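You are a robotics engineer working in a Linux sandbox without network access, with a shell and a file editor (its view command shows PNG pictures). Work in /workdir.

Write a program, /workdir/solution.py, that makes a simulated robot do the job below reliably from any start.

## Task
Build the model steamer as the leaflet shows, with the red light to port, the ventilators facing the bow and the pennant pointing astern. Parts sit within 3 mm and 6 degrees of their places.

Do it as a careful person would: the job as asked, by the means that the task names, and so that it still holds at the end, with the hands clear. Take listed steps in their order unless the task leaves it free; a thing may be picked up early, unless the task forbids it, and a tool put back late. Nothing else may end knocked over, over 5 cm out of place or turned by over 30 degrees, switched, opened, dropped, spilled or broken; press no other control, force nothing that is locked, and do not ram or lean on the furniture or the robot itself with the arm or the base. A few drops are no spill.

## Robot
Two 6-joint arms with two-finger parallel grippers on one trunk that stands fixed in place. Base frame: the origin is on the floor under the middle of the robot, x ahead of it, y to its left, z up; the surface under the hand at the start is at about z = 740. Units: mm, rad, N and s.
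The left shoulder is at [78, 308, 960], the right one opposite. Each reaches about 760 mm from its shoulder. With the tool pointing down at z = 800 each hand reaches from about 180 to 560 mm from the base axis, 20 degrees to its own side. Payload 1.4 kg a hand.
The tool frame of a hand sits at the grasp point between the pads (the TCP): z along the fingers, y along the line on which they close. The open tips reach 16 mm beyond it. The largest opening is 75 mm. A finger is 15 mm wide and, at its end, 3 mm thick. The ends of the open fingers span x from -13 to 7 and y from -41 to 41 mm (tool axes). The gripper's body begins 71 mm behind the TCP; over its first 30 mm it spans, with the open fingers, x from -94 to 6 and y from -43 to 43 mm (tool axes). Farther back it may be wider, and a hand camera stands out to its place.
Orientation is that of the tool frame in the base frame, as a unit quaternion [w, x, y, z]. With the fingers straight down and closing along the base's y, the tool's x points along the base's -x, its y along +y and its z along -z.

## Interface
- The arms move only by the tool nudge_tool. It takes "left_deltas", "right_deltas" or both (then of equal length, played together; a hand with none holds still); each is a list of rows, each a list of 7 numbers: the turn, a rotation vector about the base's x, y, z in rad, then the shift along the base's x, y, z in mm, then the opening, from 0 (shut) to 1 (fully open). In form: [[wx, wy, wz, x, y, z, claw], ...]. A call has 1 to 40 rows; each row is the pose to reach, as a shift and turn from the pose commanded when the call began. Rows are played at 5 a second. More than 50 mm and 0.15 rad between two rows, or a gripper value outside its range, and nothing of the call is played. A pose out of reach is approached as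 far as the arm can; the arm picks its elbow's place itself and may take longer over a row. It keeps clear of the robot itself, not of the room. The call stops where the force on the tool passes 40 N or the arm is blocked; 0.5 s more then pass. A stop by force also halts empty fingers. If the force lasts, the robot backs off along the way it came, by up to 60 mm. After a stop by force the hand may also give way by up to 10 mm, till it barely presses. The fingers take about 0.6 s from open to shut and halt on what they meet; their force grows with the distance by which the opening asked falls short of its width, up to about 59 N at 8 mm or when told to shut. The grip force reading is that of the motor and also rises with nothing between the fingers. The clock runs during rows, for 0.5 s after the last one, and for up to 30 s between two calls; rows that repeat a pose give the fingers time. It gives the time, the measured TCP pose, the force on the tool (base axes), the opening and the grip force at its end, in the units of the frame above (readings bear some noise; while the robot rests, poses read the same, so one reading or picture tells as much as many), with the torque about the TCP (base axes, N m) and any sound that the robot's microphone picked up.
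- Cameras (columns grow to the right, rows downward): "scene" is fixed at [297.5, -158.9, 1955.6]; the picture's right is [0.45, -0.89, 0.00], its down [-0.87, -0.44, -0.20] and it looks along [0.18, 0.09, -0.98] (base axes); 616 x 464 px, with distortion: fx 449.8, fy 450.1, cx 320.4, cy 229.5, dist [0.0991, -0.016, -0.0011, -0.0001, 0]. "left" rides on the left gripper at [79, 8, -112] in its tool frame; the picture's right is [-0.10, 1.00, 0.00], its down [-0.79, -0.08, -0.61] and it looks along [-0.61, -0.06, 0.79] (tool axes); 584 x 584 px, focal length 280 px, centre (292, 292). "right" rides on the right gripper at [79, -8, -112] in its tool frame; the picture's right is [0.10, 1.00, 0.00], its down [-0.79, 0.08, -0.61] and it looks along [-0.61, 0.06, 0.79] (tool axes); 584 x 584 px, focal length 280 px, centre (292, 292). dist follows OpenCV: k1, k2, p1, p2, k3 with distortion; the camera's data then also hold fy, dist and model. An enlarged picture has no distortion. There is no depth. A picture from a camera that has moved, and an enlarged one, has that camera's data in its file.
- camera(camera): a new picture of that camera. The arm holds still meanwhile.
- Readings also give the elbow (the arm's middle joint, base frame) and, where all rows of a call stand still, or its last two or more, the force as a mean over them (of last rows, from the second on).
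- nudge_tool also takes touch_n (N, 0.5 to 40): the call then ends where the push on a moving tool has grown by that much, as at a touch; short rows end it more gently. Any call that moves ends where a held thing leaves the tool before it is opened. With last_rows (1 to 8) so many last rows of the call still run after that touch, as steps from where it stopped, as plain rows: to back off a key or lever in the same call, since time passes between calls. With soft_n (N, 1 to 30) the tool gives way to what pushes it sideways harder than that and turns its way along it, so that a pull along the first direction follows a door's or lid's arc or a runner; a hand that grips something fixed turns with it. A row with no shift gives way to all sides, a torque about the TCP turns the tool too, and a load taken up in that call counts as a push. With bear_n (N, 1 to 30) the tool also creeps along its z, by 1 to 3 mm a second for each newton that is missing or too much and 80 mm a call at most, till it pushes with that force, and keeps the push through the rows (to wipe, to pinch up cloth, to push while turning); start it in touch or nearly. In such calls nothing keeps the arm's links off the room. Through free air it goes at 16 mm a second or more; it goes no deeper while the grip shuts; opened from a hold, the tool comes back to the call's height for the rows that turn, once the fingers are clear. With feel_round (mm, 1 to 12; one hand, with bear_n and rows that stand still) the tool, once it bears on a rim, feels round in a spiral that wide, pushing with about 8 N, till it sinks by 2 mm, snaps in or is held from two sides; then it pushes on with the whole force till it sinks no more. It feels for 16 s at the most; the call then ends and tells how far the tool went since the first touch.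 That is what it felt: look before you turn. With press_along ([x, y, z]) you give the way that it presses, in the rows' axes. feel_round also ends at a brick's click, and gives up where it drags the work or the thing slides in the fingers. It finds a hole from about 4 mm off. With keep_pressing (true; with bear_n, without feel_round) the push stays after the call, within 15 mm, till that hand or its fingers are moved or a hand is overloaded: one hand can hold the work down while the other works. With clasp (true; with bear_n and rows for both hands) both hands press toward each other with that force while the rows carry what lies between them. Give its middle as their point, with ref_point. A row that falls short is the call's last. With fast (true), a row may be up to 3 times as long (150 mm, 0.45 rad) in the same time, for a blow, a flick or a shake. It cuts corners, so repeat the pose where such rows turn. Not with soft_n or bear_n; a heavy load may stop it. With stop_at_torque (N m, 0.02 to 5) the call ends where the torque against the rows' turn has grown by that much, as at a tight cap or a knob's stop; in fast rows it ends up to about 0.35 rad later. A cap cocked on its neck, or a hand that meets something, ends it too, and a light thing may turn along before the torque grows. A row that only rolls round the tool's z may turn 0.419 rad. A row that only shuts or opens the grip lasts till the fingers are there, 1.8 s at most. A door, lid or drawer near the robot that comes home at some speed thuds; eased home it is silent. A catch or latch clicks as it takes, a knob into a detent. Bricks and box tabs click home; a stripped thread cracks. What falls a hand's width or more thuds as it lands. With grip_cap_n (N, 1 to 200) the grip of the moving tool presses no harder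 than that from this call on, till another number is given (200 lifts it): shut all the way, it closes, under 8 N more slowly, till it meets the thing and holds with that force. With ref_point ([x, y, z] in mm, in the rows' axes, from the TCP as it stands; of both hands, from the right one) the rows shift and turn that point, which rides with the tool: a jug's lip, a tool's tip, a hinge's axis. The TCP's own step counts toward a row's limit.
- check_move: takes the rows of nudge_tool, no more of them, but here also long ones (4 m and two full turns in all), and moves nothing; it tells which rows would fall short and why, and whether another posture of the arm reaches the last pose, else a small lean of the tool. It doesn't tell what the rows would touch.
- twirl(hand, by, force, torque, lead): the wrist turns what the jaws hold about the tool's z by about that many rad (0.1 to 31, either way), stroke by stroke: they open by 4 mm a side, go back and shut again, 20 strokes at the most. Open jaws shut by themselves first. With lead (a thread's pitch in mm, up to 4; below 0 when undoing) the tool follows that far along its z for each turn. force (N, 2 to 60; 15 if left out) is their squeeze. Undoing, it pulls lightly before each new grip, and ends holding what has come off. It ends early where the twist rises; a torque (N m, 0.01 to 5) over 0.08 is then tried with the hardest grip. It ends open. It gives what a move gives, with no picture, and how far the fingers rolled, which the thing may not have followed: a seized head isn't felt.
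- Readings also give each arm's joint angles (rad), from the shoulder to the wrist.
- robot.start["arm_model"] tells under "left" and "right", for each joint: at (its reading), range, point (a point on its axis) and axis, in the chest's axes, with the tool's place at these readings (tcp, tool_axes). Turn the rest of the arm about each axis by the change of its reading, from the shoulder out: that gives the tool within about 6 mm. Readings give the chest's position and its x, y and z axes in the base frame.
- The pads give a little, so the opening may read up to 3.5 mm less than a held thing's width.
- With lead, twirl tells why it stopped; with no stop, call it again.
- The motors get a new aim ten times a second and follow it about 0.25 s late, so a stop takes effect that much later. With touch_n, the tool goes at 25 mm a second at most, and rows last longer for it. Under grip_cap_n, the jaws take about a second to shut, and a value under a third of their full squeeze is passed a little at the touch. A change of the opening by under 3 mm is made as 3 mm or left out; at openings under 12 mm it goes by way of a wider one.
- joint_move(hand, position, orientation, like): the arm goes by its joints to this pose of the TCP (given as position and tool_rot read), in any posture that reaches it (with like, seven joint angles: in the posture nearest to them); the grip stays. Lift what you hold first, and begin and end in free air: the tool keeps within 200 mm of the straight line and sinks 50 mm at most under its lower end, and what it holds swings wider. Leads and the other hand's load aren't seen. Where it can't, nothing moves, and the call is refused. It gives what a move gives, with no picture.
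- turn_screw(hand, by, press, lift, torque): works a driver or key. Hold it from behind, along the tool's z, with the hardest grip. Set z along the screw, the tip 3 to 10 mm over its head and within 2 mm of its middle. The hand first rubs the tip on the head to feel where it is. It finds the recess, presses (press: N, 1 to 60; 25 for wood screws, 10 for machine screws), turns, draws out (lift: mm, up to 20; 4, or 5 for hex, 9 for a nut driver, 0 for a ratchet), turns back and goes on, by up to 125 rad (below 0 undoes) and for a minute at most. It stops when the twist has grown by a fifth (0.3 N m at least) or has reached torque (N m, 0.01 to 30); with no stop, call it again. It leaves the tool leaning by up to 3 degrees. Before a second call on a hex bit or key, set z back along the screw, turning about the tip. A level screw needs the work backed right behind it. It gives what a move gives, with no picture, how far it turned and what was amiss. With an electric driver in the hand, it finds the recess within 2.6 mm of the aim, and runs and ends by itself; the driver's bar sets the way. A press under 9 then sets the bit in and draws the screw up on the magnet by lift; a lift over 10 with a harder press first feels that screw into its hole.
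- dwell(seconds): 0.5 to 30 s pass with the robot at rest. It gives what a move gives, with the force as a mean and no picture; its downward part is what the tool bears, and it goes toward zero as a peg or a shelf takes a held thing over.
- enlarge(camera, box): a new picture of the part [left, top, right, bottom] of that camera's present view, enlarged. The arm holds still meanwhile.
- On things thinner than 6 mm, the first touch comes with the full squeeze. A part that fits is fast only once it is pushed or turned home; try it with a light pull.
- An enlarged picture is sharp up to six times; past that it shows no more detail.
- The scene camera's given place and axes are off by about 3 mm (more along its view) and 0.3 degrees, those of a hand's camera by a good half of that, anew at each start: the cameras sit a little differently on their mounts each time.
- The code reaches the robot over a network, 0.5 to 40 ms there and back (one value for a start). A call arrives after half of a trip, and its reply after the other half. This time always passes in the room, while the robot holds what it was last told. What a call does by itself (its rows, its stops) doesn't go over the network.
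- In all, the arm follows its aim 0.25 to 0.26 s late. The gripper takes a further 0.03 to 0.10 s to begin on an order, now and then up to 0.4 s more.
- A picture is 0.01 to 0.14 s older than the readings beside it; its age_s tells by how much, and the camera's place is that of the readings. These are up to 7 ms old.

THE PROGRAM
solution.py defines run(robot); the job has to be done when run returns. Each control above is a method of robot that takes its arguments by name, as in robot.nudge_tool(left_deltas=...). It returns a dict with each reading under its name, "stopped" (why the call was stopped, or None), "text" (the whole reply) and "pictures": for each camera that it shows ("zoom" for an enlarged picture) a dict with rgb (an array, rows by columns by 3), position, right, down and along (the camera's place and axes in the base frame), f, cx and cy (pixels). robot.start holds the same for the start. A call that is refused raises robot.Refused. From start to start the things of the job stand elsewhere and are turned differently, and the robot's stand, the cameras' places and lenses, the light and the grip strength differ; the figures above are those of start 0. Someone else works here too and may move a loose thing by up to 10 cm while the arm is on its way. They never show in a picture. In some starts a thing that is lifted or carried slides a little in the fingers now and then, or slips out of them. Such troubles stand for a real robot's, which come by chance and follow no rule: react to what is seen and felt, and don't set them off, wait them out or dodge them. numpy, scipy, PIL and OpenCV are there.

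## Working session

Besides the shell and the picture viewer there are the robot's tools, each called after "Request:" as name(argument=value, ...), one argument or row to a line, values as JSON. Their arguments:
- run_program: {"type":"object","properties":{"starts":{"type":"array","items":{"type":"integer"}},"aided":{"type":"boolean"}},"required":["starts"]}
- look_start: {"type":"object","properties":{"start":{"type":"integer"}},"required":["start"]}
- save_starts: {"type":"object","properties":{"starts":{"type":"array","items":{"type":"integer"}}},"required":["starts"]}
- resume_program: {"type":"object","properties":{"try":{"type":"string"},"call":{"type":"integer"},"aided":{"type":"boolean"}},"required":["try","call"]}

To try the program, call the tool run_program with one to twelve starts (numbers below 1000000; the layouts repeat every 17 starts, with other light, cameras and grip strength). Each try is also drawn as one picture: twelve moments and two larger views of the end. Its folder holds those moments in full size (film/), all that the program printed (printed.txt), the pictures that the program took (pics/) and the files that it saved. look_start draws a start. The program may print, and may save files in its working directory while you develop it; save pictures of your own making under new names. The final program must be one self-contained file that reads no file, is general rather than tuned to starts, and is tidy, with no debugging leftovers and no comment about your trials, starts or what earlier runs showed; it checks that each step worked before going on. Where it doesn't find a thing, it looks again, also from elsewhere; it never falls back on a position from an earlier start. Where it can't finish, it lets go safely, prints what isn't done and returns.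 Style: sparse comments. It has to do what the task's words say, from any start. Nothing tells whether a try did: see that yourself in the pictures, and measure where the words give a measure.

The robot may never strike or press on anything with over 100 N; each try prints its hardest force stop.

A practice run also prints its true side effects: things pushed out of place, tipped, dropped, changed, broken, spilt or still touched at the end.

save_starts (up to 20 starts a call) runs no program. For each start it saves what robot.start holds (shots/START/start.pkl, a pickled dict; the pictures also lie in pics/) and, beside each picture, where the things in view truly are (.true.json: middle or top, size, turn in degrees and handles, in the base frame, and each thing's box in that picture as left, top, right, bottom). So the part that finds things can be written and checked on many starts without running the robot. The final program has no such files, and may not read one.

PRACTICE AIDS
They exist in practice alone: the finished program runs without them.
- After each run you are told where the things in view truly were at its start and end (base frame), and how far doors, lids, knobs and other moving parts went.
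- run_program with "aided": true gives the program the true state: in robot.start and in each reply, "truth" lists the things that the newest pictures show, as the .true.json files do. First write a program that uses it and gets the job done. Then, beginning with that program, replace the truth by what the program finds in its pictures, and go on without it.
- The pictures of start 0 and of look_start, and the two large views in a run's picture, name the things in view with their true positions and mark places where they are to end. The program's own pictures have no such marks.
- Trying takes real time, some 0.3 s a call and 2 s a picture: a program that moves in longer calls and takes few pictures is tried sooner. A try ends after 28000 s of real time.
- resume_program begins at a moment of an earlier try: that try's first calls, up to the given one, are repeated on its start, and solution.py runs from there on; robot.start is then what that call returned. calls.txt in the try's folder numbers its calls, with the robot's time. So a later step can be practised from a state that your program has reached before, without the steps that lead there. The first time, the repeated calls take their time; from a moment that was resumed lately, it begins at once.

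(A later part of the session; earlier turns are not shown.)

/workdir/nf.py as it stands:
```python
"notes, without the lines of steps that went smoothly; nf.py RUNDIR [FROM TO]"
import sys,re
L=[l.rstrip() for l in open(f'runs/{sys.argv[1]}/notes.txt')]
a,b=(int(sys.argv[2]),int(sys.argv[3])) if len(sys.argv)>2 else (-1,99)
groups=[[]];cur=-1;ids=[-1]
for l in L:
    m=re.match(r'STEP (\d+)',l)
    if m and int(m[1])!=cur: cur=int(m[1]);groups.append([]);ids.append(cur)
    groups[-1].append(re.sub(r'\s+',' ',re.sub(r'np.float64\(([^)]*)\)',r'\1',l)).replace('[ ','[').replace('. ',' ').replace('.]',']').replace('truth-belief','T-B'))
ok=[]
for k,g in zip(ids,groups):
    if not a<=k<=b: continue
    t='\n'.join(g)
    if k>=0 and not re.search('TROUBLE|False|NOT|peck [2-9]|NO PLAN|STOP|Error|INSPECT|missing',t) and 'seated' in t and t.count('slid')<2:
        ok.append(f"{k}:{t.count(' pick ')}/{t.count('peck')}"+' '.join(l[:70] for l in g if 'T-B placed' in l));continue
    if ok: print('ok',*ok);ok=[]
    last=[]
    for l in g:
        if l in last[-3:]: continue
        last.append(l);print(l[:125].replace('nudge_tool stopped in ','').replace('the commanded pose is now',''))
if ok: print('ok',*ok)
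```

```bash
cd /workdir; cat src/c_kit.py; ls runs | tail -20; cat t52.py; cat t79.py; cat t80.py; cat t56.py
```

```text
# ---------------------------------------------------------------- the kit
# Ship axes: x to the bow, y to port, z up from the mat. A part's origin is the middle of its foot.

MAT_TOP, MAT_THICK, MAIN_DECK = 750.0, 10.0, 84.6
MAT = (-378.9, 378.9, -264.0, 63.6)
TABLE = (-594.0, 594.0, -289.0, 494.0)
SHEER = [(-220, 0.01), (-218, 10.7), (-212, 20.7), (-200, 31.5), (-185, 39.6), (-160, 47.2), (-130, 50.1), (60, 50.1),
         (100, 48.0), (130, 42.6), (160, 33.1), (185, 21.8), (205, 10.2), (220.2, 0.01)]
RACK_HOLES = {'foremast': (230, -240, 0), 'mainmast': (280, -240, 0), 'flagstaff': (330, -240, 0)}
BIG = ('boat deck', 'saloon', *RACK_HOLES)


def peg(x, y, z, r, h, bevel=1.2):
    return lathe([(r, z), (r, z + h - bevel), (r - bevel, z + h)], x, y, 20), 'wood'


def hole(r, z, x=0.0, y=0.0):
    return rod(r, z - 0.1, z + 0.1, x, y, 24), 'dark'


def slipway():
    """What stands fast: the hull on its stand, the mat and the rack."""
    z = MAIN_DECK
    return [(mirrored([(x, y, h) for x, y in SHEER for h in (z, z - 6.4)]), 'wood'),
            hole(2.95, z, -208), hole(4.9, z, -148), hole(4.9, z, 145),
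            (block(27, 38, z, z + 6.6, -118), 'brown'), (block(27, 38, z, z + 6.6, 108), 'brown'),
            peg(-35, 0, z, 2.6, 39.5), peg(25, 0, z, 2.6, 39.5), peg(178, 0, z, 2.8, 10.3),
            peg(-178, 12, z, 2.3, 8.3), peg(-178, -12, z, 2.3, 8.3),
            (block(317, 87.6, 0, 11.3), 'dark'), (box(*MAT, -1, 0), 'mat'), (box(210, 350, -255, -225, 0, 20), 'yellow')]


def trim():
    """The bits that stand fast and have neither the table's colour nor the mat's."""
    rim = [(mirrored([(x, y + 1, MAIN_DECK - h) for x, y in SHEER for h in (6, 7)]), 'dark')]
    return rim + slipway()[:-2] + slipway()[-1:]


def belly():
    rows = [(x * k, y * k * k, z) for x, y in SHEER for k, z in ((0.995, 76), (0.98, 52))]
    return [(mirrored(rows + [(-170, 10, 22), (185, 2, 22), (-120, 30, 24), (100, 30, 24)]), 'dark')]


def easel():
    return [(np.array([(x, y, z) for x in (105, 560) for y, z in ((140, -10), (295, 295), (340, -10))], float), 'white')]


def saloon():
    windows = [(block(9.7, 0.4, 12.2, 20.8, 20 * k, y), 'dark') for k in range(-3, 4) for y in (28, -28)]
    return [(block(150, 56, 0, 28), 'white'), hole(3.05, 28, 30), hole(3.05, 28, -30), *windows]


def boat_deck():
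    pegs = ((-61, 38, 2.1, 7), (-33, 38, 2.1, 7), (22, 38, 3.1, 10), (72, 41, 2.6, 8), (63, 12, 2.6, 10))
    return [(block(170, 98, 0, 4.7), 'brown'), (box(-66, 36, -13, 13, 4.7, 19.7), 'white'), peg(14, 0, 19.7, 5, 16, 1.5),
            *[(block(11.7, 15.8, 19.6, 19.9, x), 'dark') for x in (-52, -34, -16)],
            *[peg(x, s * y, 4.7, r, h) for x, y, r, h in pegs for s in (1, -1)]]


def wheelhouse():
    return [(block(29.8, 43.8, 0, 28), 'teak'), (block(29.8, 43.8, 28, 30), 'white'), peg(0, 0, 30, 2.9, 8),
            *[(block(0.4, 10, 14.7, 24, x, y), 'dark') for x in (14.9, -14.9) for y in (-13, 0, 13)],
            *[(block(18.2, 0.4, 14.7, 24, 0, y), 'dark') for y in (21.9, -21.9)]]


def cabin():
    ports = [(rod(2.8, y - 0.2, y + 0.2, 0, 11.6, 20)[:, [0, 2, 1]], 'dark') for y in (21.9, -21.9)]
    return [(block(27.9, 43.8, 0, 20.1), 'white'), (block(27.9, 43.8, 20.1, 22), 'grey'), *ports]


def hatch():
    return [(block(34, 45.9, 0, 15.7), 'grey'), *[(block(2.1, 45, 15.6, 16, x), 'dark') for x in (8, -8)]]


def funnel():
    bands = (0, 35.9, 41, 50.9, 56, 67.9)
    return [(rod(12.96, a, b), c) for a, b, c in zip(bands, bands[1:], ('dark', 'white', 'red', 'white', 'dark'))]


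def binnacle():
    return [(lathe([(7.47, 0), (7.47, 13), (5.8, 18), (3.35, 20)]), 'brass')]


def capstan():
    return [(lathe([(9.05, 0), (9.05, 3.3), (6.15, 9.4)]), 'blue'), (rod(6.5, 3, 13.9), 'blue'), (rod(11, 13.9, 18.9), 'blue')]


def side_light(colour):
    return [(rod(6.5, 0, 3), 'brass'), (lathe([(6.5, 3), (6.5, 15), (3.05, 19)]), colour)]


def barrel():
    return [(rod(9, 0, 16), 'white'), (rod(4, -0.1, 16.1), 'dark')]


def ventilator():
    ahead = pose((0, 0, 35), ry(math.pi / 2))
    cowl, mouth = lathe([(3, -7.1), (6.85, -3), (9, 3.9), (9.05, 8)], n=16), rod(7.75, 7.8, 8.35, n=16)
    return [(rod(6.25, 0, 32), 'yellow'), (apply(ahead, cowl), 'yellow'), (apply(ahead, mouth), 'red')]


def lifeboat():
    def ring(z, beam, length):
        lines = ((0, 10.1), (10, 9.45), (19, 7.8), (26, 5.4), (30.5, 3), (33, 0.3))
        return [(s * x * length / 33, y * beam, z) for x, y in lines for s in (1, -1)]
    ridge = [(s * x, 0.4, z) for x, z in ((10, 22.6), (30.5, 21)) for s in (1, -1)]
    return [(block(41.7, 12.8, 0, 9.9), 'teak'), (mirrored(ring(18.8, 1, 33) + ridge), 'orange'),
            (mirrored(ring(18.8, 1, 33) + ring(12.7, 0.92, 31.3) + ring(7.8, 0.57, 26.5)), 'white')]


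def foremast():
    return [(lathe([(3.4, 0), (4.9, 1.5), (5.1, 105)]), 'yellow'), (rod(7.05, 105, 108), 'yellow'),
            (lathe([(3.6, 108), (3.6, 151.5), (2.1, 153)]), 'yellow')]


def mainmast():
    return [(lathe([(3.3, 0), (4.8, 1.5), (4.8, 99.7)]), 'teak'), (lathe([(4.8, 99.7), (2.9, 145)]), 'dark')]


def flagstaff():
    return [(lathe([(2.1, 0), (3.1, 1), (3.1, 80)]), 'white'),
            (mirrored([(3.1, 0.7, 58.4), (3.1, 0.7, 78), (36, 0.7, 68)]), 'red')]


class Kind:
    """A sort of part: its shape, the turns that leave it the same, its ways of lying and where to pinch it."""

    def __init__(self, solids, order, step, pinch_at, pinch_turns=(0,), leans=(0,), pegs_apart=0.0, widest=68.0, either_end=False):
        self.shape, self.round, self.pegs_apart, self.widest = Shape(solids, step), order > 2, pegs_apart, widest
        self.spins = order == 1 and not pegs_apart
        self.same = np.array([pose(R=rz(2 * math.pi * k / order)) for k in range(order)])
        if either_end:
            self.same = np.vstack([self.same, self.same @ twist(np.r_[math.pi, 0, 0, 0, 0, 0], self.shape.centre)])
        self.pinch_at, self.pinch_turns, self.leans = np.array(pinch_at, float), pinch_turns, leans
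        volumes = [ConvexHull(points).volume for points in self.shape.solids]
        self.mass_centre = np.average(self.shape.boxes.mean(1), 0, volumes)
        self.rests = self.find_rests()
        surface = np.vstack([self.shape.points, self.shape.edge, self.shape.skin])
        self.rim = thinned(surface, self.shape.radius / 3.5)

    def apart(self, T, others):
        """About how far the part's ends would move from one pose to each of the others."""
        centre = self.shape.centre
        shift = norm(others[:, :3, :3] @ centre + others[:, :3, 3] - apply(T, centre), axis=1)
        turn = norm(others[:, :3, 2] - T[:3, 2], axis=1)
        if not self.round:
            turn += norm(others[:, None, :3, 0] - self.same[:, :3, 0] @ T[:3, :3].T, axis=2).min(1)
        return shift + turn * self.shape.radius

    def tipping(self, rest):
        """How far the part can be tilted from a way of lying and still rock back."""
        points = (self.shape.points - self.mass_centre) @ rest[:3, :3].T
        foot = points[points[:, 2] < points[:, 2].min() + 0.1]
        return min(math.atan2((foot @ rz(k * math.pi / 8)[0]).max(), -foot[0, 2]) for k in range(16))

    def find_rests(self):
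        """The poses in which it lies still on a level top, upright first."""
        points, rests, downs = self.shape.points - self.mass_centre, [np.eye(4)], [-UP]
        facets, rocked = ConvexHull(points).equations, np.array([rz(a * DEG) @ unit(np.array([0.4, 0, -1])) for a in range(360)])
        for *down, depth in facets[np.argsort(-facets[:, 3])]:
            R = Rotation.align_vectors([-UP], [down])[0].as_matrix()
            steady = (points @ (rocked @ R).T).max(0).min() > -depth - 0.17
            if steady and (self.same[:, :3, :3] @ down @ np.transpose(downs)).max() < 0.9:
                downs.append(down)
                rests.append(pose((*-(R @ self.mass_centre)[:2], -(self.shape.points @ R[2]).min()), R))
        return rests


def make_kinds():
    def axis(*heights):
        return [(0, 0, z) for z in heights]

    def leans(most, step):
        return range(-most, most + 1, step)
    square, around = (0, 90), range(0, 360, 15)
    return {
        'saloon': Kind(saloon(), 2, 1.5, [(x, 0, z) for x in (-30, 0, 30) for z in (14, 18)], (0,), leans(30, 6), 60),
        'boat deck': Kind(boat_deck(), 1, 1.2, [(14, 0, 28), (14, 0, 31), (-50, 0, 14), (-15, 0, 14), (22, 0, 14)], around, leans(15, 15), 60, 28),
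        'funnel': Kind(funnel(), 24, 0.8, axis(25, 36, 48, 58)),
        'wheelhouse': Kind(wheelhouse(), 2, 0.7, axis(15, 20, 24), square, leans(18, 6), 24),
        'lifeboat': Kind(lifeboat(), 2, 0.7, axis(13, 15, 17), (0,), leans(40, 8), 28),
        'ventilator': Kind(ventilator(), 1, 0.5, axis(14, 20, 34), around),
        'binnacle': Kind(binnacle(), 24, 0.4, axis(7, 9.5, 12)),
        'green light': Kind(side_light('green'), 24, 0.4, axis(7, 9.5, 12), (0,), leans(8, 8)),
        'red light': Kind(side_light('red'), 48, 0.4, axis(7, 9.5, 12), (0,), leans(8, 8)),
        'capstan': Kind(capstan(), 24, 0.5, axis(12, 16)),
        'stern cabin': Kind(cabin(), 2, 0.7, axis(11, 14, 17), square, leans(18, 6), 24),
        'hatch cover': Kind(hatch(), 2, 0.7, axis(8, 10, 12), square, leans(24, 6), 40),
        'flagstaff': Kind(flagstaff(), 1, 0.5, axis(36, 46, 72), around, widest=7),
        'mainmast': Kind(mainmast(), 24, 0.7, axis(42, 55, 70, 90)),
        'foremast': Kind(foremast(), 24, 0.7, axis(42, 55, 70, 90)),
        'lamp': Kind(barrel(), 24, 0.4, axis(6, 8, 10, 12), either_end=True),
    }


# The leaflet's order: the part, what carries it, its place there, its turn, and how far it slides home.
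LEAFLET = [
    ('saloon', None, (-5, 0, MAIN_DECK), 0, 39.5),
    ('boat deck', None, (-5, 0, MAIN_DECK + 28), 0, 11.5),
    ('wheelhouse', 'boat deck', (63, 0, 4.7), 0, 10),
    ('funnel', 'boat deck', (14, 0, 19.7), 0, 16),
    ('lifeboat', 'boat deck', (-47, 38, 4.7), 0, 7),
    ('lifeboat', 'boat deck', (-47, -38, 4.7), 0, 7),
    ('ventilator', 'boat deck', (22, 38, 4.7), 0, 10),
    ('ventilator', 'boat deck', (22, -38, 4.7), 0, 10),
    ('red light', 'boat deck', (72, 41, 4.7), 0, 8),
    ('green light', 'boat deck', (72, -41, 4.7), 0, 8),
    ('binnacle', 'wheelhouse', (0, 0, 30), 0, 8),
    ('capstan', None, (178, 0, MAIN_DECK), 0, 10.3),
    ('hatch cover', None, (-118, 0, MAIN_DECK), 0, 6.6),
    ('hatch cover', None, (108, 0, MAIN_DECK), 0, 6.6),
    ('stern cabin', None, (-178, 0, MAIN_DECK), 0, 8.3),
    ('foremast', None, (145, 0, MAIN_DECK - 22), 0, 22),
    ('mainmast', None, (-148, 0, MAIN_DECK - 22), 0, 22),
    ('flagstaff', None, (-208, 0, MAIN_DECK - 22), 180, 22),
    ('lamp', 'foremast', (0, 0, 108), 0, 45),
]
STAGES = [(0,), (1,), (2, 3), (4, 5), (6, 7), (8, 9, 10), (11, 12, 13, 14), (15, 16, 17), (18,)]
017_start5
017_start9
018_start17
018_start18
018_start21
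018_start25
018_start27
018_start33
019_start37
019_start38
019_start41
019_start42
019_start44
019_start46
023_start51
023_start56
023_start60
023_start61
023_start63
023_start67
"events: parts that moved while not held"
import pickle,numpy as np,sys,math
for d in sys.argv[1:]:
  log=pickle.load(open(d+'/log.pkl','rb'))
  known=[];prev={}
  for e in log:
    if e['call']=='mark' or 'truth' not in e['r']: continue
    prev.update(e['r']);r=prev;now=[]
    for t in r['truth']:
        c=np.array(t['centre'],float);same=[k for k in known if k['name']==t['name'] and not any(k is n for n in now)]
        k=min(same,key=lambda k:math.dist(k['c'],c),default=None)
        twin=t['name'] in('lifeboat','hatch cover','cowl ventilator')
        near=[h for h in('left','right') if h+'_position' in r and math.dist(r[h+'_position'],c)<75 and r[h+'_grasp_force']>3]
        if k is None or (twin and len([k for k in known if k['name']==t['name']])<2 and math.dist(k['c'],c)>25 and not near and not k['held']):
            k=dict(name=t['name'],c=c,tilt=t['tilt'],held=False,n=e['n']);known.append(k)
        elif not near and not k['held'] and (math.dist(k['c'],c)>4 or abs(k['tilt']-t['tilt'])>8):
            print(d[-7:],k['n'],'-',e['n'],t['name'],k['c'],'->',c,'tilt',t['tilt'])
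        k.update(c=c,tilt=t['tilt'],held=bool(near),n=e['n']);now.append(k)
"calls: t79 RUN A B"
from dev import *
log=pickle.load(open('runs/'+sys.argv[1]+'/log.pkl','rb'));A,B=map(int,sys.argv[2:4]);out=[]
for e in log:
    if e['call']=='mark':
        if A<=e['at']<=B and e['tag'] in('peck','seated','pick','refit'): out.append(f"<{e['tag']}>")
    elif A<=e['n']<=B:
        k=e['kw'];h=next((h for h in('left','right') if h+'_deltas' in k),None)
        out.append(f"{e['n']}:"+(f"{h[0]}[{len(k[h+'_deltas'])}r {np.round(k[h+'_deltas'][-1][3:6],1).tolist()} w{e['r'][h+'_grip_width']:.0f}]" if h else e['call'][:3]+'-'+k.get('camera',' ')[0]))
print(*out)
"raw pictures: t80 SIZE COLS RUN:N,N,.. ..."
from dev import *
ims=[]
for a in sys.argv[3:]:
    run,ns=a.split(':');log={e['n']:e for e in loadlog('runs/'+run) if e.get('file')}
    for n in ns.split(','):
        im=cv2.imread(log[int(n)]['file']);im=im if log[int(n)]['kw']['camera']=='scene' else im[::-1,::-1]
        im=cv2.resize((255*(im/255.)**.8).astype('u1'),(int(sys.argv[1]),)*2,interpolation=cv2.INTER_AREA);cv2.putText(im,f'{run[-2:]}:{n}',(5,22),0,.7,(0,255,255),2);ims.append(im)
mont(ims,int(sys.argv[2]),'v/m.png',1.0)
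"t56 RUN SCALE N...: belief drawn on the pictures of the looks that hold these calls (w: wide only, z: zoom only)"
from dev import *
d='runs/'+sys.argv[1];log=loadlog(d);site=Site(NS(start=start_of(int(d.split('start')[1])%17)));ims=[]
es=[e for e in log if e['call']!='mark']
for a in sys.argv[3:]:
    n=int(a.rstrip('wzp'));arm,pics=moment(site,log,n)
    bodies=[(site.slipway,site.ship)]+[(p.shape,arm.pose()@arm.grip if p is arm.held else p.T) for p in site.parts if p is not arm.mate.held]
    for p in pics[:1] if 'w' in a else pics[-1:] if 'z' in a else pics:
        ims.append(draw(p,[] if 'p' in a else bodies,[(site.belly,site.ship,0)],label=a))
mont(ims,3 if len(ims)!=4 else 2,'v/m.png',float(sys.argv[2]))
```

```bash
cd /workdir; for s in 61 63 60 56; do echo == $s; python3 nf.py 023_start$s | cut -c1-130 | tail -60; done
```

```text
== 61
 peck 0 n2 lead 6.6 land [0.7 -0.1] rot [0.2 -0.5 -0.2] h 15 -> [0.3 1.9 7.9]
 peck 1 n3 lead 6.6 land [-0.1 0.2] rot [0.4 -0.4 -0.4] h 15 -> [1.6 1.1 8.5]
 peck 2 n2 lead 6.6 land [-0.4 -0.2] rot [0.1 -0.1 -0.2] h 16 -> [-1 0.6 1.8]
 in drop 1.5999999999999996 h 1.8 seen [0.3 1.3 -0 -0.1 -0.3 1 ]
 seated hatch cover sup 0.90 n 471 v2 [0.1 0.1 0.2 -0.1 -0.4 -0.1]
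ok 14:1/1
STEP 15 n 546 pick foremast r w14 t36>36 ln0 e130/70 fr20/20 c3
STEP 15 n 559 hold foremast r w14 t36>36 ln1 e69/69 fr20/20 c1
 peck 0 n1 lead 22 land [0.1 -0.1] rot [0.3 -0.6 -0.5] h 31 -> [-7.6 -2.9 4.4]
 T-B hover foremast [-1.1 1.6 1 ] dyaw 0 tilt 4/1 at [144 2 168]
 peck 1 n2 lead 22 land [-0.5 -0.2] rot [0.4 -0.5 -0.5] h 28 -> [5.2 2.8 21.2]
 T-B hover foremast [-1.3 1.3 0.8] dyaw 0 tilt 4/1 at [143 3 169]
 peck 2 n3 lead 22 land [0.9 0.8] rot [0.6 -0.8 -0.4] h 29 -> [6.5 2.5 21.5]
 peck 3 n1 lead 22 land [-1.7 -0 ] rot [0.5 -0.8 0.2] h 31 -> [5.6 1.8 20.7]
 T-B hover foremast [0.1 -2.1 0.5] dyaw 0 tilt 4/1 at [145 0 170]
 peck 4 n1 lead 22 land [1.4 -0.4] rot [0.2 -1 0.5] h 30 -> [8.2 -0.6 20.3]
 T-B hover foremast [0.4 -3.3 0.5] dyaw 0 tilt 6/1 at [146 -3 170]
 peck 5 n3 lead 22 land [-0.9 -1.1] rot [0.3 -0.6 -0.6] h 30 -> [7 1.5 20 ]
STEP 15 n 598 hold foremast r w13 t45>45 ln-0 e74/74 fr20/20 c1
 peck 0 n1 lead 22 land [-0 0.4] rot [0.1 -0.4 -0.2] h 31 -> [3.3 1.8 21.2]
 peck 1 n1 lead 22 land [0.3 -0.7] rot [-0.6 -0.1 0.2] h 28 -> [5.1 -1.4 21.6]
 T-B hover foremast [0.5 -1.7 0.8] dyaw 0 tilt 4/0 at [144 -1 169]
 peck 2 n3 lead 22 land [-0.7 1.2] rot [0.4 -0.1 -0.9] h 29 -> [5 0.9 20.8]
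STEP 15 n 621 hold foremast r w13 t52>52 ln1 e73/73 fr20/20 c2
 peck 0 n3 lead 22 land [-0.6 0.3] rot [0.9 -0.7 -1.1] h 30 -> [-4.7 -0.3 6 ]
 in drop 0.0 h -0.5 seen [0.5 -0.7 0.1 -0.3 0.3 -0.1]
 seated foremast sup 0.66 n 323 v2 [0.2 0.2 2.8 -0.3 0.3 -0.2]
ok 16:1/1 17:2/2
STEP 18 n 748 pick lamp l w18 t15>72 ln0 e118/77 fr11/20 c5
STEP 18 n 759 hold lamp l w17 t72>72 ln0 e76/76 fr15/15 c5
 peck 0 n1 lead 45 land [0 -0.1] rot [0.7 0.1 -0 ] h 53 -> [-1.5 1.4 32.9]
 in drop 0.0 h -0.5 seen [-0.2 -1.2 0.3 0.1 -0.4 0.1]
 seated lamp sup 0.76 n 242 v2 [0.2 0 0.1 0.2 -0.3 0.1]
 seated lifeboat sup 0.80 n 227 v2 [0.3 0.2 0.3 0.3 0.2 -0 ]
 seated lifeboat sup 0.70 n 505 v2 [0.1 0.4 0.4 -0.1 0 0.2]
 seated hatch cover sup 0.80 n 416 v2 [0.1 1 -0.1 0.1 0 0.3]
 seated stern cabin sup 0.76 n 466 v2 [-0 0 0.8 -0 -0 -0.2]
 seated mainmast sup 0.72 n 364 v2 [-0.1 0 -0.6 0.3 0.3 -0.4]
 seated flagstaff sup 0.20 n 382 v2 [0.4 0.1 7.2 -0.1 0.1 -1 ]
INSPECT: off flagstaff
 seated funnel sup 0.85 n 480 v2 [-0.1 -0.3 1 -0.1 -0.1 0.1]
 seated ventilator sup 0.76 n 277 v2 [0 0.1 -1.8 0.5 0.1 -0.1]
 seated ventilator sup 0.69 n 341 v2 [-0.3 -0.1 -0.4 0.1 0.2 -0.8]
 seated red light sup 0.87 n 173 v2 [0.3 -0 -0.1 -0.1 -0.2 0.5]
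 seated green light sup 0.91 n 320 v2 [-0.2 -0 0.3 -0.2 -0.1 0.2]
 seated binnacle sup 0.79 n 241 v2 [-0.1 0.1 -0.2 0 -0.2 0.2]
 seated capstan sup 0.88 n 187 v2 [-0.2 -0.1 -0.2 0.1 0.1 0.3]
 seated hatch cover sup 0.79 n 409 v2 [-0.1 0.4 0 -0.2 -0.4 -0.1]
 seated lamp sup 0.45 n 252 v2 [-0.2 -0.1 -3.4 0.1 -0 0.1]
 from above [-207.86 0.06 62.42] lean 2 yaw -178 820
 seated flagstaff sup 0.32 n 310 v2 [-1.2 0.4 0.8 0 -0.3 -0.3]
 NOT home
STEP 17 n 823 pick flagstaff l w6 t74>72 ln0 e76/68 fr8/12 c6
 seated flagstaff sup 0.35 n 509 v2 [-0.2 -0.5 6.5 -0.2 0.2 -0.5]
 NOT home
STEP 17 n 836 hold flagstaff l w6 t71>71 ln-3 e53/53 fr11/11 c8
 peck 0 n3 lead 22 land [-0.1 -0.4] rot [-1 -0.3 0.1] h 28 -> [-0.1 -0.1 10 ]
 in drop 8 h 10.0 seen [-1.3 0.5 0.4 0.3 0.6 9.6]
 from above [-207.93 -0 62.63] lean 2 yaw -177 857
 seated flagstaff sup 0.88 n 315 v2 [-1.5 0.3 3.6 -0 -0.1 -0.2]
== 63
ship [635.5 19.44 750 ] -90.0 0.69
fingers left 0.78 [0.17 -0.9 -2.09]
fingers right 0.83 [-0.53 -0.57 1 ]
survey: missing []
 T-B survey ventilator [-0.7 0.7 -0.6] dyaw 40 tilt 0/1 at [312 15 22]
ok 0:2/1 1:1/1 2:2/1 3:1/1 4:1/2 5:1/1
STEP 6 n 270 pick ventilator r w19 t66>66 ln0 e72/57 fr8/4 c16
 changed [0.19 -1.06 39.32 7.01 1.81 -0.61]
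STEP 6 n 273 pick ventilator r w18 t18>18 ln0 e67/99 fr20/20 c22 ->[90 -210 0]t0
STEP 6 n 282 hold ventilator r w18 t18>18 ln0 e99/99 fr20/20 c0 ->[90 -210 0]t0
STEP 6 n 289 pick ventilator r w19 t60>60 ln0 e112/45 fr20/4 c18
STEP 6 n 298 hold ventilator r w18 t63>63 ln-2 e56/56 fr3/3 c13
 peck 0 n4 lead 10 land [-0.8 -0.4] rot [0.1 0 -0.4] h 18 -> [-0 -0.9 1 ]
 in drop 0.0 h 1.0 seen [0.8 0.6 -4.7 0.3 0.3 0.6]
 seated ventilator sup 0.79 n 271 v2 [0.3 0.4 -9.7 0.2 -0.3 0.2]
 NOT home
STEP 6 n 320 pick ventilator r w18 t72>72 ln0 e60/43 fr7/8 c23
 seated ventilator sup 0.80 n 214 v2 [-0.1 0.1 -7.4 0.2 -0.2 0.2]
STEP 6 n 332 hold ventilator r w17 t75>75 ln-2 e49/49 fr8/8 c14
 peck 0 n2 lead 10 land [-0.4 0.6] rot [-0.2 -0 -0.3] h 17 -> [-0.3 -1.2 5.1]
 in drop 5 h 5.1 seen [0.4 0.4 -0.7 0.1 -0 5.3]
 seated ventilator sup 0.81 n 276 v2 [-0.3 -0.3 -3.2 0.1 0.4 0.2]
 T-B placed ventilator [0.4 -0 0.7] dyaw -5 tilt 0/0 at [18 38 140]
ok 7:1/1 8:2/1 9:1/1 10:2/1 11:2/1 12:1/1 13:1/1 14:1/1 15:1/2 16:1/1
STEP 17 n 712 pick flagstaff r w6 t34>36 ln0 e126/135 fr20/11 c18 ->[230 -240 0]t0
STEP 17 n 722 hold flagstaff r w6 t35>35 ln0 e134/134 fr12/12 c0 ->[230 -240 0]t0
 peck 0 n2 lead 20 land [-0.6 -0.1] rot [0.3 -0.7 -0.1] h 27 -> [-2 -0.9 10.8]
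 in drop 0.0 h 0.1 seen [-0.3 0.1 0.4 -2.1 -0.5 -0 ]
 from above [233.22 -243.19 0.81] lean 22 yaw 145 745
STEP 17 n 746 pick flagstaff l w6 t59>72 ln0 e80/97 fr20/12 c11
STEP 17 n 757 hold flagstaff l w6 t72>72 ln-0 e98/98 fr12/12 c6
 peck 0 n2 lead 22 land [-0.2 -0 ] rot [0.8 -0.2 -0.8] h 28 -> [-0.7 -0.8 10.8]
 in drop 8 h 10.8 seen [1 0.8 -1.2 -0.3 0.3 10.6]
 from above [-205.74 -2 62.08] lean 5 yaw 167 777
STEP 17 n 777 pick flagstaff l w6 t57>60 ln0 e97/101 fr4/4 c17
 seated flagstaff sup 0.75 n 440 v2 [-1.9 1.6 -9.9 -0.3 -0.2 -0 ]
 NOT home
 changed [1.38 -2.19 3.01 0.02 0.69 0.23]
STEP 17 n 782 pick flagstaff l w6 t59>60 ln0 e100/101 fr6/4 c15
 seated flagstaff sup 0.75 n 433 v2 [-1.8 1.5 -10 -0.3 -0.2 -0.1]
 NOT home
STEP 17 n 794 hold flagstaff l w6 t61>61 ln-3 e102/102 fr8/8 c7
 peck 0 n1 lead 22 land [-0.4 -0.2] rot [0.2 -0.6 -0.2] h 31 -> [-0.3 -0.3 12.2]
 in drop 8 h 8.1 seen [0.3 1 -1.1 -0.4 -0.1 8.3]
 from above [-208.07 -0.07 62.63] lean 2 yaw 168 813
 seated flagstaff sup 0.83 n 296 v2 [-0.8 1.5 -11.8 -0.3 0.2 0 ]
 NOT home
STEP 17 n 815 pick flagstaff l w6 t65>66 ln0 e106/107 fr8/4 c16
 seated flagstaff sup 0.71 n 435 v2 [-0.6 1.4 -12.3 -0.3 0.1 -0.1]
STEP 17 n 826 hold flagstaff l w6 t65>65 ln-3 e106/106 fr8/8 c7
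 peck 0 n3 lead 22 land [-0.1 -0.3] rot [1.3 -0.4 1.5] h 31 -> [-0.4 -0.2 12.5]
 in drop 0.0 h 5.2 seen [1.3 0 -0.3 0.2 -0.1 5.5]
 from above [-208.01 0.02 62.48] lean 1 yaw -177 849
 seated flagstaff sup 0.82 n 329 v2 [-1.2 0.2 2.2 -0.2 0 -0.1]
ok 18:2/1
== 60
ship [582.5 17.73 750 ] -89.9 0.63
fingers left 0.85 [2.77 -0.15 -2.04]
fingers right 0.82 [1.22 1.69 1.83]
survey: missing []
ok 0:1/1 1:1/1 2:1/1 3:1/1 4:1/1 5:1/1 6:2/1 7:2/1 8:1/2 9:1/1 10:3/1 11:1/1 12:1/2 13:1/1 14:1/1 15:1/1 16:1/1
STEP 17 n 635 pick flagstaff r w6 t34>36 ln0 e144/139 fr20/20 c17 ->[330 -240 0]t0
STEP 17 n 645 hold flagstaff r w6 t35>35 ln-0 e140/140 fr20/20 c0 ->[330 -240 0]t0
 peck 0 n5 lead 20 land [0.3 0.1] rot [-0.4 -1.1 -0.5] h 27 -> [-0.1 1 12.3]
 in drop 0.0 h -0.4 seen [-0 0.1 -0.7 0.1 0.2 -0.4]
 from above [329.89 -240.08 0.05] lean 2 yaw 118 672
STEP 17 n 673 pick flagstaff l w6 t60>60 ln0 e66/114 fr12/4 c12
STEP 17 n 682 hold flagstaff l w6 t58>58 ln-3 e113/113 fr8/8 c6
 peck 0 n2 lead 22 land [-0.2 -0.2] rot [-0.5 -0.4 0.1] h 29 -> [-0.6 -0.2 12.3]
 in drop 8 h 9.6 seen [0.1 -0.9 -0.2 0.4 0.1 10.2]
 from above [-207.88 -0.1 62.61] lean 2 yaw 171 703
 seated flagstaff sup 0.89 n 284 v2 [-1.7 0.6 -8.3 -0.3 -0.2 0.1]
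 NOT home
STEP 17 n 705 pick flagstaff l w6 t66>66 ln0 e120/120 fr8/4 c16
 seated flagstaff sup 0.70 n 428 v2 [-1.7 0.5 -8.5 -0.2 -0 -0.1]
STEP 17 n 716 hold flagstaff l w6 t67>67 ln-3 e120/120 fr8/8 c7
 peck 0 n2 lead 22 land [-0.4 0.4] rot [-0.5 -0.5 -0.5] h 30 -> [-1.1 -0.5 13.3]
 in drop 0.0 h 6.9 seen [-0.1 0.7 1 -0.1 -0.6 6.8]
 from above [-208.01 -0.04 62.6 ] lean 2 yaw 174 738
 seated flagstaff sup 0.88 n 290 v2 [-1.4 0.1 -5.8 -0.1 -0.1 0.1]
 NOT home
STEP 17 n 740 pick flagstaff l w6 t66>66 ln0 e120/120 fr8/4 c16
 seated flagstaff sup 0.64 n 439 v2 [-1.4 0 -5.7 0 0.1 0.3]
STEP 17 n 751 hold flagstaff l w6 t67>67 ln-3 e120/120 fr8/8 c7
 peck 0 n2 lead 22 land [-0.3 0.4] rot [-0.4 -0.6 -0.3] h 30 -> [-0.9 0.3 15 ]
 in drop 0.0 h 7.7 seen [-0.4 0.5 -1.8 0.2 -0.5 7.3]
 from above [-208.23 0.04 62.63] lean 1 yaw 175 773
 seated flagstaff sup 0.90 n 294 v2 [-0.4 0.2 -4.9 0.1 0.3 -0 ]
 NOT home
STEP 17 n 775 pick flagstaff l w6 t72>72 ln0 e123/124 fr8/6 c16
 seated flagstaff sup 0.76 n 428 v2 [-0.5 0.3 -5.4 0 0.3 0.3]
STEP 17 n 786 hold flagstaff l w6 t72>72 ln-0 e124/124 fr8/8 c6
 peck 0 n2 lead 22 land [0.3 -0.1] rot [0.1 -0.9 0.1] h 31 -> [1.4 -0.1 20.5]
 peck 1 n1 lead 22 land [-0.1 -0 ] rot [0.1 -0.6 0.1] h 28 -> [-1.2 0.9 12.4]
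 in drop 0.0 h -0.8 seen [-0.5 -1.6 -0.6 0.2 0 -0 ]
 from above [-208.05 0.09 62.51] lean 2 yaw 179 809
 seated flagstaff sup 0.68 n 292 v2 [-1.2 0.3 -0.8 0.1 -0.1 -1.8]
ok 18:2/1
== 56
ship [577.91 22.3 750 ] -90.0 0.65
fingers left 0.77 [-2.06 -1.23 4.01]
fingers right 0.8 [-1.59 2.14 0.97]
survey: missing []
 T-B survey ventilator [-0.6 3.8 -1.8] dyaw -33 tilt 0/6 at [356 24 22]
ok 0:1/1 1:2/1 2:1/1 3:1/1 4:1/1 5:1/1 6:2/1 7:1/1
STEP 8 n 307 pick red light r w14 t41>43 ln8 e77/46 fr18/2 c22
STEP 8 n 316 hold red light r w13 t43>42 ln1 e75/117 fr0/12 c30 ->[330 -90 0]t0
STEP 8 n 324 pick red light r w14 t43>43 ln8 e112/46 fr12/2 c25
STEP 8 n 335 hold red light r w13 t42>40 ln6 e103/38 fr0/1 c31
 lost? 0.12 2 0.24
 orient 0.12 1669 2 False
 lost? 0.57 70 0.69
 T-B hover red light [-1.2 2.5 4.4] dyaw 0 tilt 7/7 at [66 45 150]
 peck 0 n3 lead 8 land [0.3 -0.1] rot [0.7 -1.6 0.5] h 19 -> [1.6 0.5 4.6]
 in drop 3 h 4.6 seen [0.3 -0.8 -0.3 0.3 -0.1 2.6]
 orient 0.61 1960 29 True
 seated red light sup 0.80 n 83 v2 [-0 -0.3 -1.1 0.5 -0.1 -0.1]
ok 9:1/1 10:1/1 11:2/1
STEP 12 n 459 pick hatch cover l w47 t37>36 ln6 e98/56 fr12/12 c6
STEP 12 n 469 hold hatch cover l w47 t36>36 ln2 e96/45 fr0/9 c9
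 peck 0 n3 lead 6.6 land [-0.1 -0.1] rot [0.1 0.4 1.2] h 14 -> [0.7 -1 5 ]
 peck 1 n3 lead 6.6 land [-0.2 0.2] rot [0.3 -0.1 0.4] h 17 -> [2.3 -1.9 8.1]
 peck 2 n3 lead 6.6 land [1 -1.4] rot [-0.2 -0 0.3] h 15 -> [3.1 -2 7.2]
 peck 3 n3 lead 6.6 land [0.1 2 ] rot [0.7 0.2 0.1] h 10 -> [0.3 0.3 0.5]
 in drop 1.5999999999999996 h 0.5 seen [0.7 1.3 0.3 -0 0.2 1 ]
 seated hatch cover sup 0.72 n 421 v2 [0.7 0.4 -0.6 0.4 0.1 0.4]
ok 13:2/1 14:1/1 15:1/1 16:1/1 17:2/2 18:2/1
```

```bash
cd /workdir; python3 nf.py 023_start67 | cut -c1-125 | awk 'NR<=150'
```

```text
ship [523.79 -122.88 750 ] -89.8 0.69
fingers left 0.75 [0.17 -0.51 1.42]
fingers right 0.76 [0.66 0.95 -1.49]
survey: missing []
ok 0:1/1 1:1/1 2:3/1 3:2/1 4:1/1 5:1/1
STEP 6 n 274 pick ventilator r w15 t12>12 ln0 e79/104 fr12/20 c13 ->[-60 -165 0]t0
STEP 6 n 283 hold ventilator r w15 t12>12 ln-0 e103/103 fr20/20 c0 ->[-60 -165 0]t0
STEP 6 n 291 pick ventilator r w18 t36>36 ln0 e100/67 fr20/4 c8
STEP 6 n 301 hold ventilator r w18 t36>36 ln-0 e66/66 fr8/8 c5
 slid [-14.54 -6.89 20.34 -5.41 -1.35 -0.85]
STEP 6 n 307 hold ventilator r w18 t35>42 ln1 e61/127 fr0/20 c18 ->[435 -195 -10]t0
 slid [15.4 9.13 -18.57 5.83 0.02 2.21]
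STEP 6 n 310 hold ventilator r w18 t46>37 ln2 e128/69 fr0/7 c5
 peck 0 n1 lead 10 land [0 0] rot [-0 0.4 0.3] h 19 -> [-0.3 -0 2.7]
 in drop 5 h 2.7 seen [-0.4 2.7 1 -0.7 0.8 3 ]
 seated ventilator sup 0.59 n 311 v2 [0.2 0 2.1 -0.1 -0.3 1.6]
STEP 7 n 328 pick ventilator r w19 t48>48 ln0 e106/104 fr20/8 c6
STEP 7 n 338 hold ventilator r w18 t48>48 ln-2 e106/106 fr8/8 c4
 slid [-0.27 1.37 -0.21 2.62 -0.02 -3.79]
STEP 7 n 343 hold ventilator r w18 t49>49 ln1 e104/104 fr4/4 c6
STEP 7 n 352 hold ventilator r w18 t48>48 ln-2 e113/113 fr8/8 c4
 slid [14.46 -0.25 13.34 -1.1 0.27 0.9 ]
STEP 7 n 356 hold ventilator r w18 t48>48 ln-2 e105/105 fr8/8 c4
 T-B hover ventilator [-4.2 2.1 0.7] dyaw 3 tilt 4/4 at [13 -36 157]
 peck 0 n4 lead 10 land [0.4 -0.1] rot [0.4 -0.9 -1.5] h 17 -> [2.5 2.1 10.3]
 T-B hover ventilator [-2.9 1.8 0.4] dyaw 2 tilt 5/4 at [14 -37 158]
 peck 1 n1 lead 10 land [-0.3 0.2] rot [0.3 -1.2 -0.3] h 18 -> [2.1 3.5 10 ]
 T-B hover ventilator [-0.5 1.4 0.3] dyaw 1 tilt 8/4 at [17 -37 157]
 peck 2 n2 lead 10 land [-0 -0.6] rot [0.1 -0.7 -0.7] h 17 -> [3.8 1.4 10.6]
STEP 7 n 381 hold ventilator r w18 t60>60 ln-2 e105/105 fr8/8 c4
STEP 7 n 390 hold ventilator r w18 t61>61 ln-1 e88/88 fr8/8 c5
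 slid [-19.26 2.86 -10.78 3.21 -0.35 -4.7 ]
STEP 7 n 394 hold ventilator r w18 t64>64 ln-1 e116/116 fr4/4 c8
 slid [5.96 -0.92 2.19 -0.81 -0.65 4.35]
STEP 7 n 398 hold ventilator r w18 t63>63 ln-0 e108/108 fr8/8 c5
 slid [-7.88 -1.45 -2.85 -2.07 1.01 0.42]
STEP 7 n 402 hold ventilator r w18 t62>62 ln-4 e118/118 fr8/8 c6
 slid [4.79 -0.93 3.36 -1.12 0.35 0.68]
STEP 7 n 406 hold ventilator r w18 t61>61 ln-2 e111/111 fr8/8 c5
 T-B hover ventilator [-4.4 2 0.9] dyaw 0 tilt 0/1 at [13 -35 158]
 peck 0 n3 lead 10 land [-0.6 -0 ] rot [0.6 0.6 0.1] h 18 -> [0.6 1.2 10.3]
 T-B hover ventilator [-4.1 1 0.3] dyaw -1 tilt 2/1 at [13 -35 158]
 peck 1 n1 lead 10 land [0.5 0.3] rot [0.7 -0.2 1 ] h 19 -> [2.6 2.1 9.9]
 T-B hover ventilator [-3.5 1.1 0.7] dyaw -2 tilt 4/1 at [15 -35 157]
 peck 2 n2 lead 10 land [0.3 -1.1] rot [0.7 0.6 0.5] h 17 -> [0 -0.7 3 ]
 in drop 0.0 h 3.0 seen [-2.5 5.8 -12.1 -1.9 -2.1 3.8]
 seated ventilator sup 0.65 n 367 v2 [0.3 0.1 -4.9 -0.2 -0.1 0 ]
 NOT home
STEP 7 n 433 pick ventilator r w19 t18>18 ln0 e75/79 fr12/12 c1
 seated ventilator sup 0.58 n 247 v2 [-0.4 0.6 -4.2 -0.3 -0.2 1.1]
STEP 7 n 444 hold ventilator r w18 t18>18 ln1 e77/77 fr12/12 c0
 peck 0 n1 lead 10 land [0.2 -0.1] rot [0.3 -0.1 -0 ] h 17 -> [-0.7 -0.8 2.1]
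 in drop 0.0 h 2.1 seen [0.2 2.1 22 -3.3 0.5 -2.7]
STEP 7 n 463 hold ventilator r w18 t19>4 ln-1 e47/98 fr0/20 c5 ->[255 -135 0]t0
 slid [9.94 -12.77 -35.48 -7.09 -4.25 -4.92]
STEP 7 n 467 hold ventilator r w18 t18>18 ln2 e108/108 fr20/20 c0 ->[255 -135 0]t0
STEP 7 n 474 pick ventilator r w19 t42>42 ln0 e98/90 fr12/12 c1
STEP 7 n 484 hold ventilator r w18 t42>42 ln-1 e91/91 fr12/12 c0
 slid [26.47 -4.2 -29.24 -3.96 2.2 0.39]
STEP 7 n 490 hold ventilator r w18 t42>46 ln-2 e87/119 fr0/20 c10 ->[45 -180 0]t0
 slid [-25.79 4.22 28.64 3.92 -2.16 -0.34]
STEP 7 n 495 hold ventilator r w18 t45>42 ln-1 e119/89 fr0/12 c0
 slid [-25.8 -14.36 28.37 -8.54 -2.19 -5.29]
STEP 7 n 500 hold ventilator r w18 t42>56 ln4 e86/101 fr0/12 c12 ->[17 -38 117]t0
 slid [-1.01 6.71 -0.3 2.59 0.48 0.52]
STEP 7 n 504 hold ventilator r w18 t53>53 ln3 e101/101 fr12/12 c2 ->[17 -38 117]t0
STEP 7 n 513 hold ventilator r w18 t50>46 ln1 e102/85 fr0/11 c12 ->[-0 -120 0]t0
 slid [10.26 14.39 -8.9 8.67 -1.85 8.08]
STEP 7 n 516 hold ventilator r w18 t36>36 ln3 e73/73 fr20/20 c3 ->[-0 -120 0]t0
STEP 7 n 523 pick ventilator r w15 t36>36 ln0 e117/99 fr20/12 c2
 changed [-0.01 -0.03 1.31 -6.07 3.51 -0.03]
STEP 7 n 527 pick ventilator r w15 t36>36 ln0 e118/99 fr20/12 c2
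STEP 7 n 538 hold ventilator r w15 t36>36 ln0 e99/99 fr12/12 c1
 T-B hover ventilator [-0.7 2.6 -0.1] dyaw -6 tilt 2/2 at [17 -35 155]
 peck 0 n5 lead 10 land [-0.3 0 ] rot [1.6 -0.8 0.3] h 16 -> [2.1 1.1 10.8]
STEP 7 n 557 hold ventilator r w15 t37>37 ln-0 e101/101 fr12/12 c1
 slid [-2.19 -1.16 -4.34 -0.74 -0.57 -0.06]
STEP 7 n 561 hold ventilator r w15 t35>35 ln0 e99/99 fr12/12 c1
 slid [-5.52 1.86 -7.4 0.38 0.06 -0.66]
STEP 7 n 565 hold ventilator r w15 t40>40 ln0 e104/104 fr12/12 c2
 slid [3.27 -0.58 4.57 0.18 0.05 0.03]
STEP 7 n 569 hold ventilator r w15 t40>40 ln0 e104/104 fr12/12 c2
 slid [-2.44 -1.26 -3.75 -0.45 -0.15 0.27]
STEP 7 n 573 hold ventilator r w15 t42>38 ln0 e104/102 fr0/12 c2
 slid [2.41 0.28 3.4 0.07 0.06 0.02]
STEP 7 n 577 hold ventilator r w15 t39>39 ln0 e103/103 fr12/12 c2
STEP 7 n 586 hold ventilator r w15 t36>36 ln1 e96/96 fr8/8 c2
 slid [3.12 -0.05 5.01 -0.07 0.22 0.26]
STEP 7 n 590 hold ventilator r w15 t39>39 ln0 e102/102 fr12/12 c2
 T-B hover ventilator [0.5 3.2 -0.5] dyaw -1 tilt 4/4 at [17 -35 158]
 peck 0 n3 lead 10 land [-0.3 0.1] rot [-0.6 -1.2 -0.6] h 19 -> [1.3 -0.3 10.8]
STEP 7 n 607 hold ventilator r w15 t35>35 ln0 e98/98 fr8/8 c2
 slid [4.09 2.94 6.25 0.54 0.38 -0.08]
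STEP 7 n 611 hold ventilator r w15 t38>38 ln0 e103/103 fr12/12 c1
 T-B hover ventilator [-1 3.2 -0.3] dyaw 11 tilt 1/1 at [16 -34 157]
 peck 0 n3 lead 10 land [-0.6 -0.1] rot [-0.4 -0.8 -0.4] h 18 -> [3.8 1.3 10.5]
 T-B hover ventilator [-0.9 2.5 -0.5] dyaw 11 tilt 1/1 at [16 -34 155]
 peck 1 n1 lead 10 land [0.1 0 ] rot [-0.5 -0 -1 ] h 16 -> [2.8 1.1 11.1]
 T-B hover ventilator [-0.5 3.3 0.1] dyaw 11 tilt 1/1 at [16 -32 158]
 peck 2 n4 lead 10 land [1 0.2] rot [-0.8 -0 -0.7] h 19 -> [4.4 2.9 1.8]
 T-B hover ventilator [-0.9 2.9 -0.4] dyaw 8 tilt 1/2 at [17 -35 156]
 peck 3 n2 lead 10 land [-1.7 -0.8] rot [-0.2 1.3 1.1] h 17 -> [-2.7 -1.1 1.2]
 in drop 0.0 h 1.2 seen [-1 3.2 3.5 -3.1 -1.1 1.1]
 T-B hover ventilator [-0.2 2.9 0.4] dyaw 6 tilt 2/3 at [16 -32 160]
 peck 4 n4 lead 10 land [0.2 1 ] rot [0.8 2.3 0.2] h 20 -> [3.1 0.8 10.5]
 T-B hover ventilator [-1 2.8 -0.2] dyaw 5 tilt 2/3 at [17 -31 158]
 peck 5 n5 lead 10 land [1.5 -0.9] rot [0.4 2.4 -0.3] h 19 -> [2.9 -0.8 10.3]
 T-B hover ventilator [-1.3 4.7 -1.6] dyaw 3 tilt 1/1 at [16 -33 156]
 peck 6 n2 lead 10 land [-1.5 0.5] rot [1.3 0 -0.3] h 18 -> [1.5 1.2 11.5]
STEP 7 n 667 hold ventilator r w15 t40>40 ln0 e99/99 fr11/11 c2
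 slid [6.44 0.89 8.2 0.83 -0.21 -0.7 ]
STEP 7 n 671 hold ventilator r w15 t41>41 ln1 e104/104 fr12/12 c2
 slid [4.53 -1.04 6.39 -0.3 0.18 0.5 ]
STEP 7 n 675 hold ventilator r w15 t40>40 ln0 e105/105 fr12/12 c2
 T-B hover ventilator [-0.6 3 0.5] dyaw 2 tilt 3/3 at [16 -34 158]
 peck 0 n1 lead 10 land [0.4 0.6] rot [-0.1 0.3 0.7] h 18 -> [1.3 0.3 10.4]
 T-B hover ventilator [-1 3.3 -0.4] dyaw 3 tilt 2/2 at [17 -35 156]
 peck 1 n4 lead 10 land [-1 -0.8] rot [-0.1 1 -0.1] h 17 -> [2.6 0.2 10.7]
 T-B hover ventilator [-0.2 3 -0.1] dyaw 2 tilt 2/2 at [17 -34 156]
 peck 2 n1 lead 10 land [0.4 0.1] rot [0 0.8 -0.1] h 17 -> [3.9 1.2 10.9]
 T-B hover ventilator [-0.9 2.7 0.3] dyaw -0 tilt 3/3 at [16 -36 159]
 peck 3 n3 lead 10 land [-1.6 0.6] rot [0.8 0.4 0.2] h 19 -> [2.1 1.3 10.7]
 T-B hover ventilator [-1.6 2.4 0.5] dyaw -1 tilt 3/3 at [16 -33 158]
 peck 4 n2 lead 10 land [2 -0.5] rot [-0.2 -0.1 1.3] h 18 -> [5.2 2.4 1.3]
 T-B hover ventilator [-0 2.9 0.1] dyaw -0 tilt 2/2 at [19 -35 157]
 peck 5 n2 lead 10 land [-0.6 -1.9] rot [-0.3 0.6 -0.1] h 18 -> [2.2 -0.6 10.6]
STEP 7 n 715 hold ventilator r w15 t37>37 ln1 e99/99 fr8/8 c2
 slid [1.34 2.01 2.03 0.64 0.21 0.15]
STEP 7 n 719 hold ventilator r w15 t42>42 ln0 e106/106 fr12/12 c2
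 slid [1.68 -1.99 1.99 -0.43 -0.06 0.05]
STEP 7 n 723 hold ventilator r w15 t40>40 ln1 e104/104 fr12/12 c2
 T-B hover ventilator [-0.1 3.6 -0.4] dyaw -6 tilt 3/3 at [17 -34 157]
 peck 0 n2 lead 10 land [-0.1 0.4] rot [1.3 0.6 1 ] h 18 -> [1.9 1.4 10.7]
STEP 7 n 739 hold ventilator r w15 t38>38 ln3 e104/104 fr12/12 c2
 slid [-4.5 -0.2 -6.15 0.62 -0.27 -1.85]
STEP 7 n 743 hold ventilator r w15 t41>41 ln1 e106/106 fr12/12 c2
 T-B hover ventilator [-0.5 3.1 -0.8] dyaw 2 tilt 3/4 at [18 -35 155]
 peck 0 n3 lead 10 land [-0.1 -0.5] rot [1.6 -0.4 0.1] h 17 -> [1.6 -0.5 11 ]
STEP 7 n 760 hold ventilator r w15 t38>38 ln3 e104/104 fr12/12 c2
 slid [-3.85 -0.45 -5.62 1.02 -0.5 -1.96]
STEP 7 n 764 hold ventilator r w15 t41>41 ln1 e107/107 fr12/12 c2
 T-B hover ventilator [-0.2 2.9 -0.2] dyaw 9 tilt 3/3 at [17 -35 157]
 peck 0 n1 lead 10 land [-0.4 0.1] rot [0.2 -0.1 0.1] h 18 -> [2.8 0.9 11 ]
 T-B hover ventilator [-0.9 3.3 -0.5] dyaw 9 tilt 2/2 at [16 -34 155]
 peck 1 n1 lead 10 land [0.3 0.4] rot [-0.1 0.4 -0.1] h 16 -> [3.5 1.6 11.1]
 T-B hover ventilator [-0.3 2.7 -0 ] dyaw 9 tilt 2/2 at [17 -34 157]
 peck 2 n1 lead 10 land [0.6 -0.2] rot [-0.5 0.7 0.3] h 18 -> [3.7 1.2 11 ]
STEP 7 n 785 hold ventilator r w15 t41>41 ln0 e109/109 fr12/12 c2
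STEP 7 n 794 hold ventilator r w15 t38>38 ln0 e103/103 fr12/12 c1
 slid [-2.19 -0.73 -2.87 -0.39 0.07 0.03]
```

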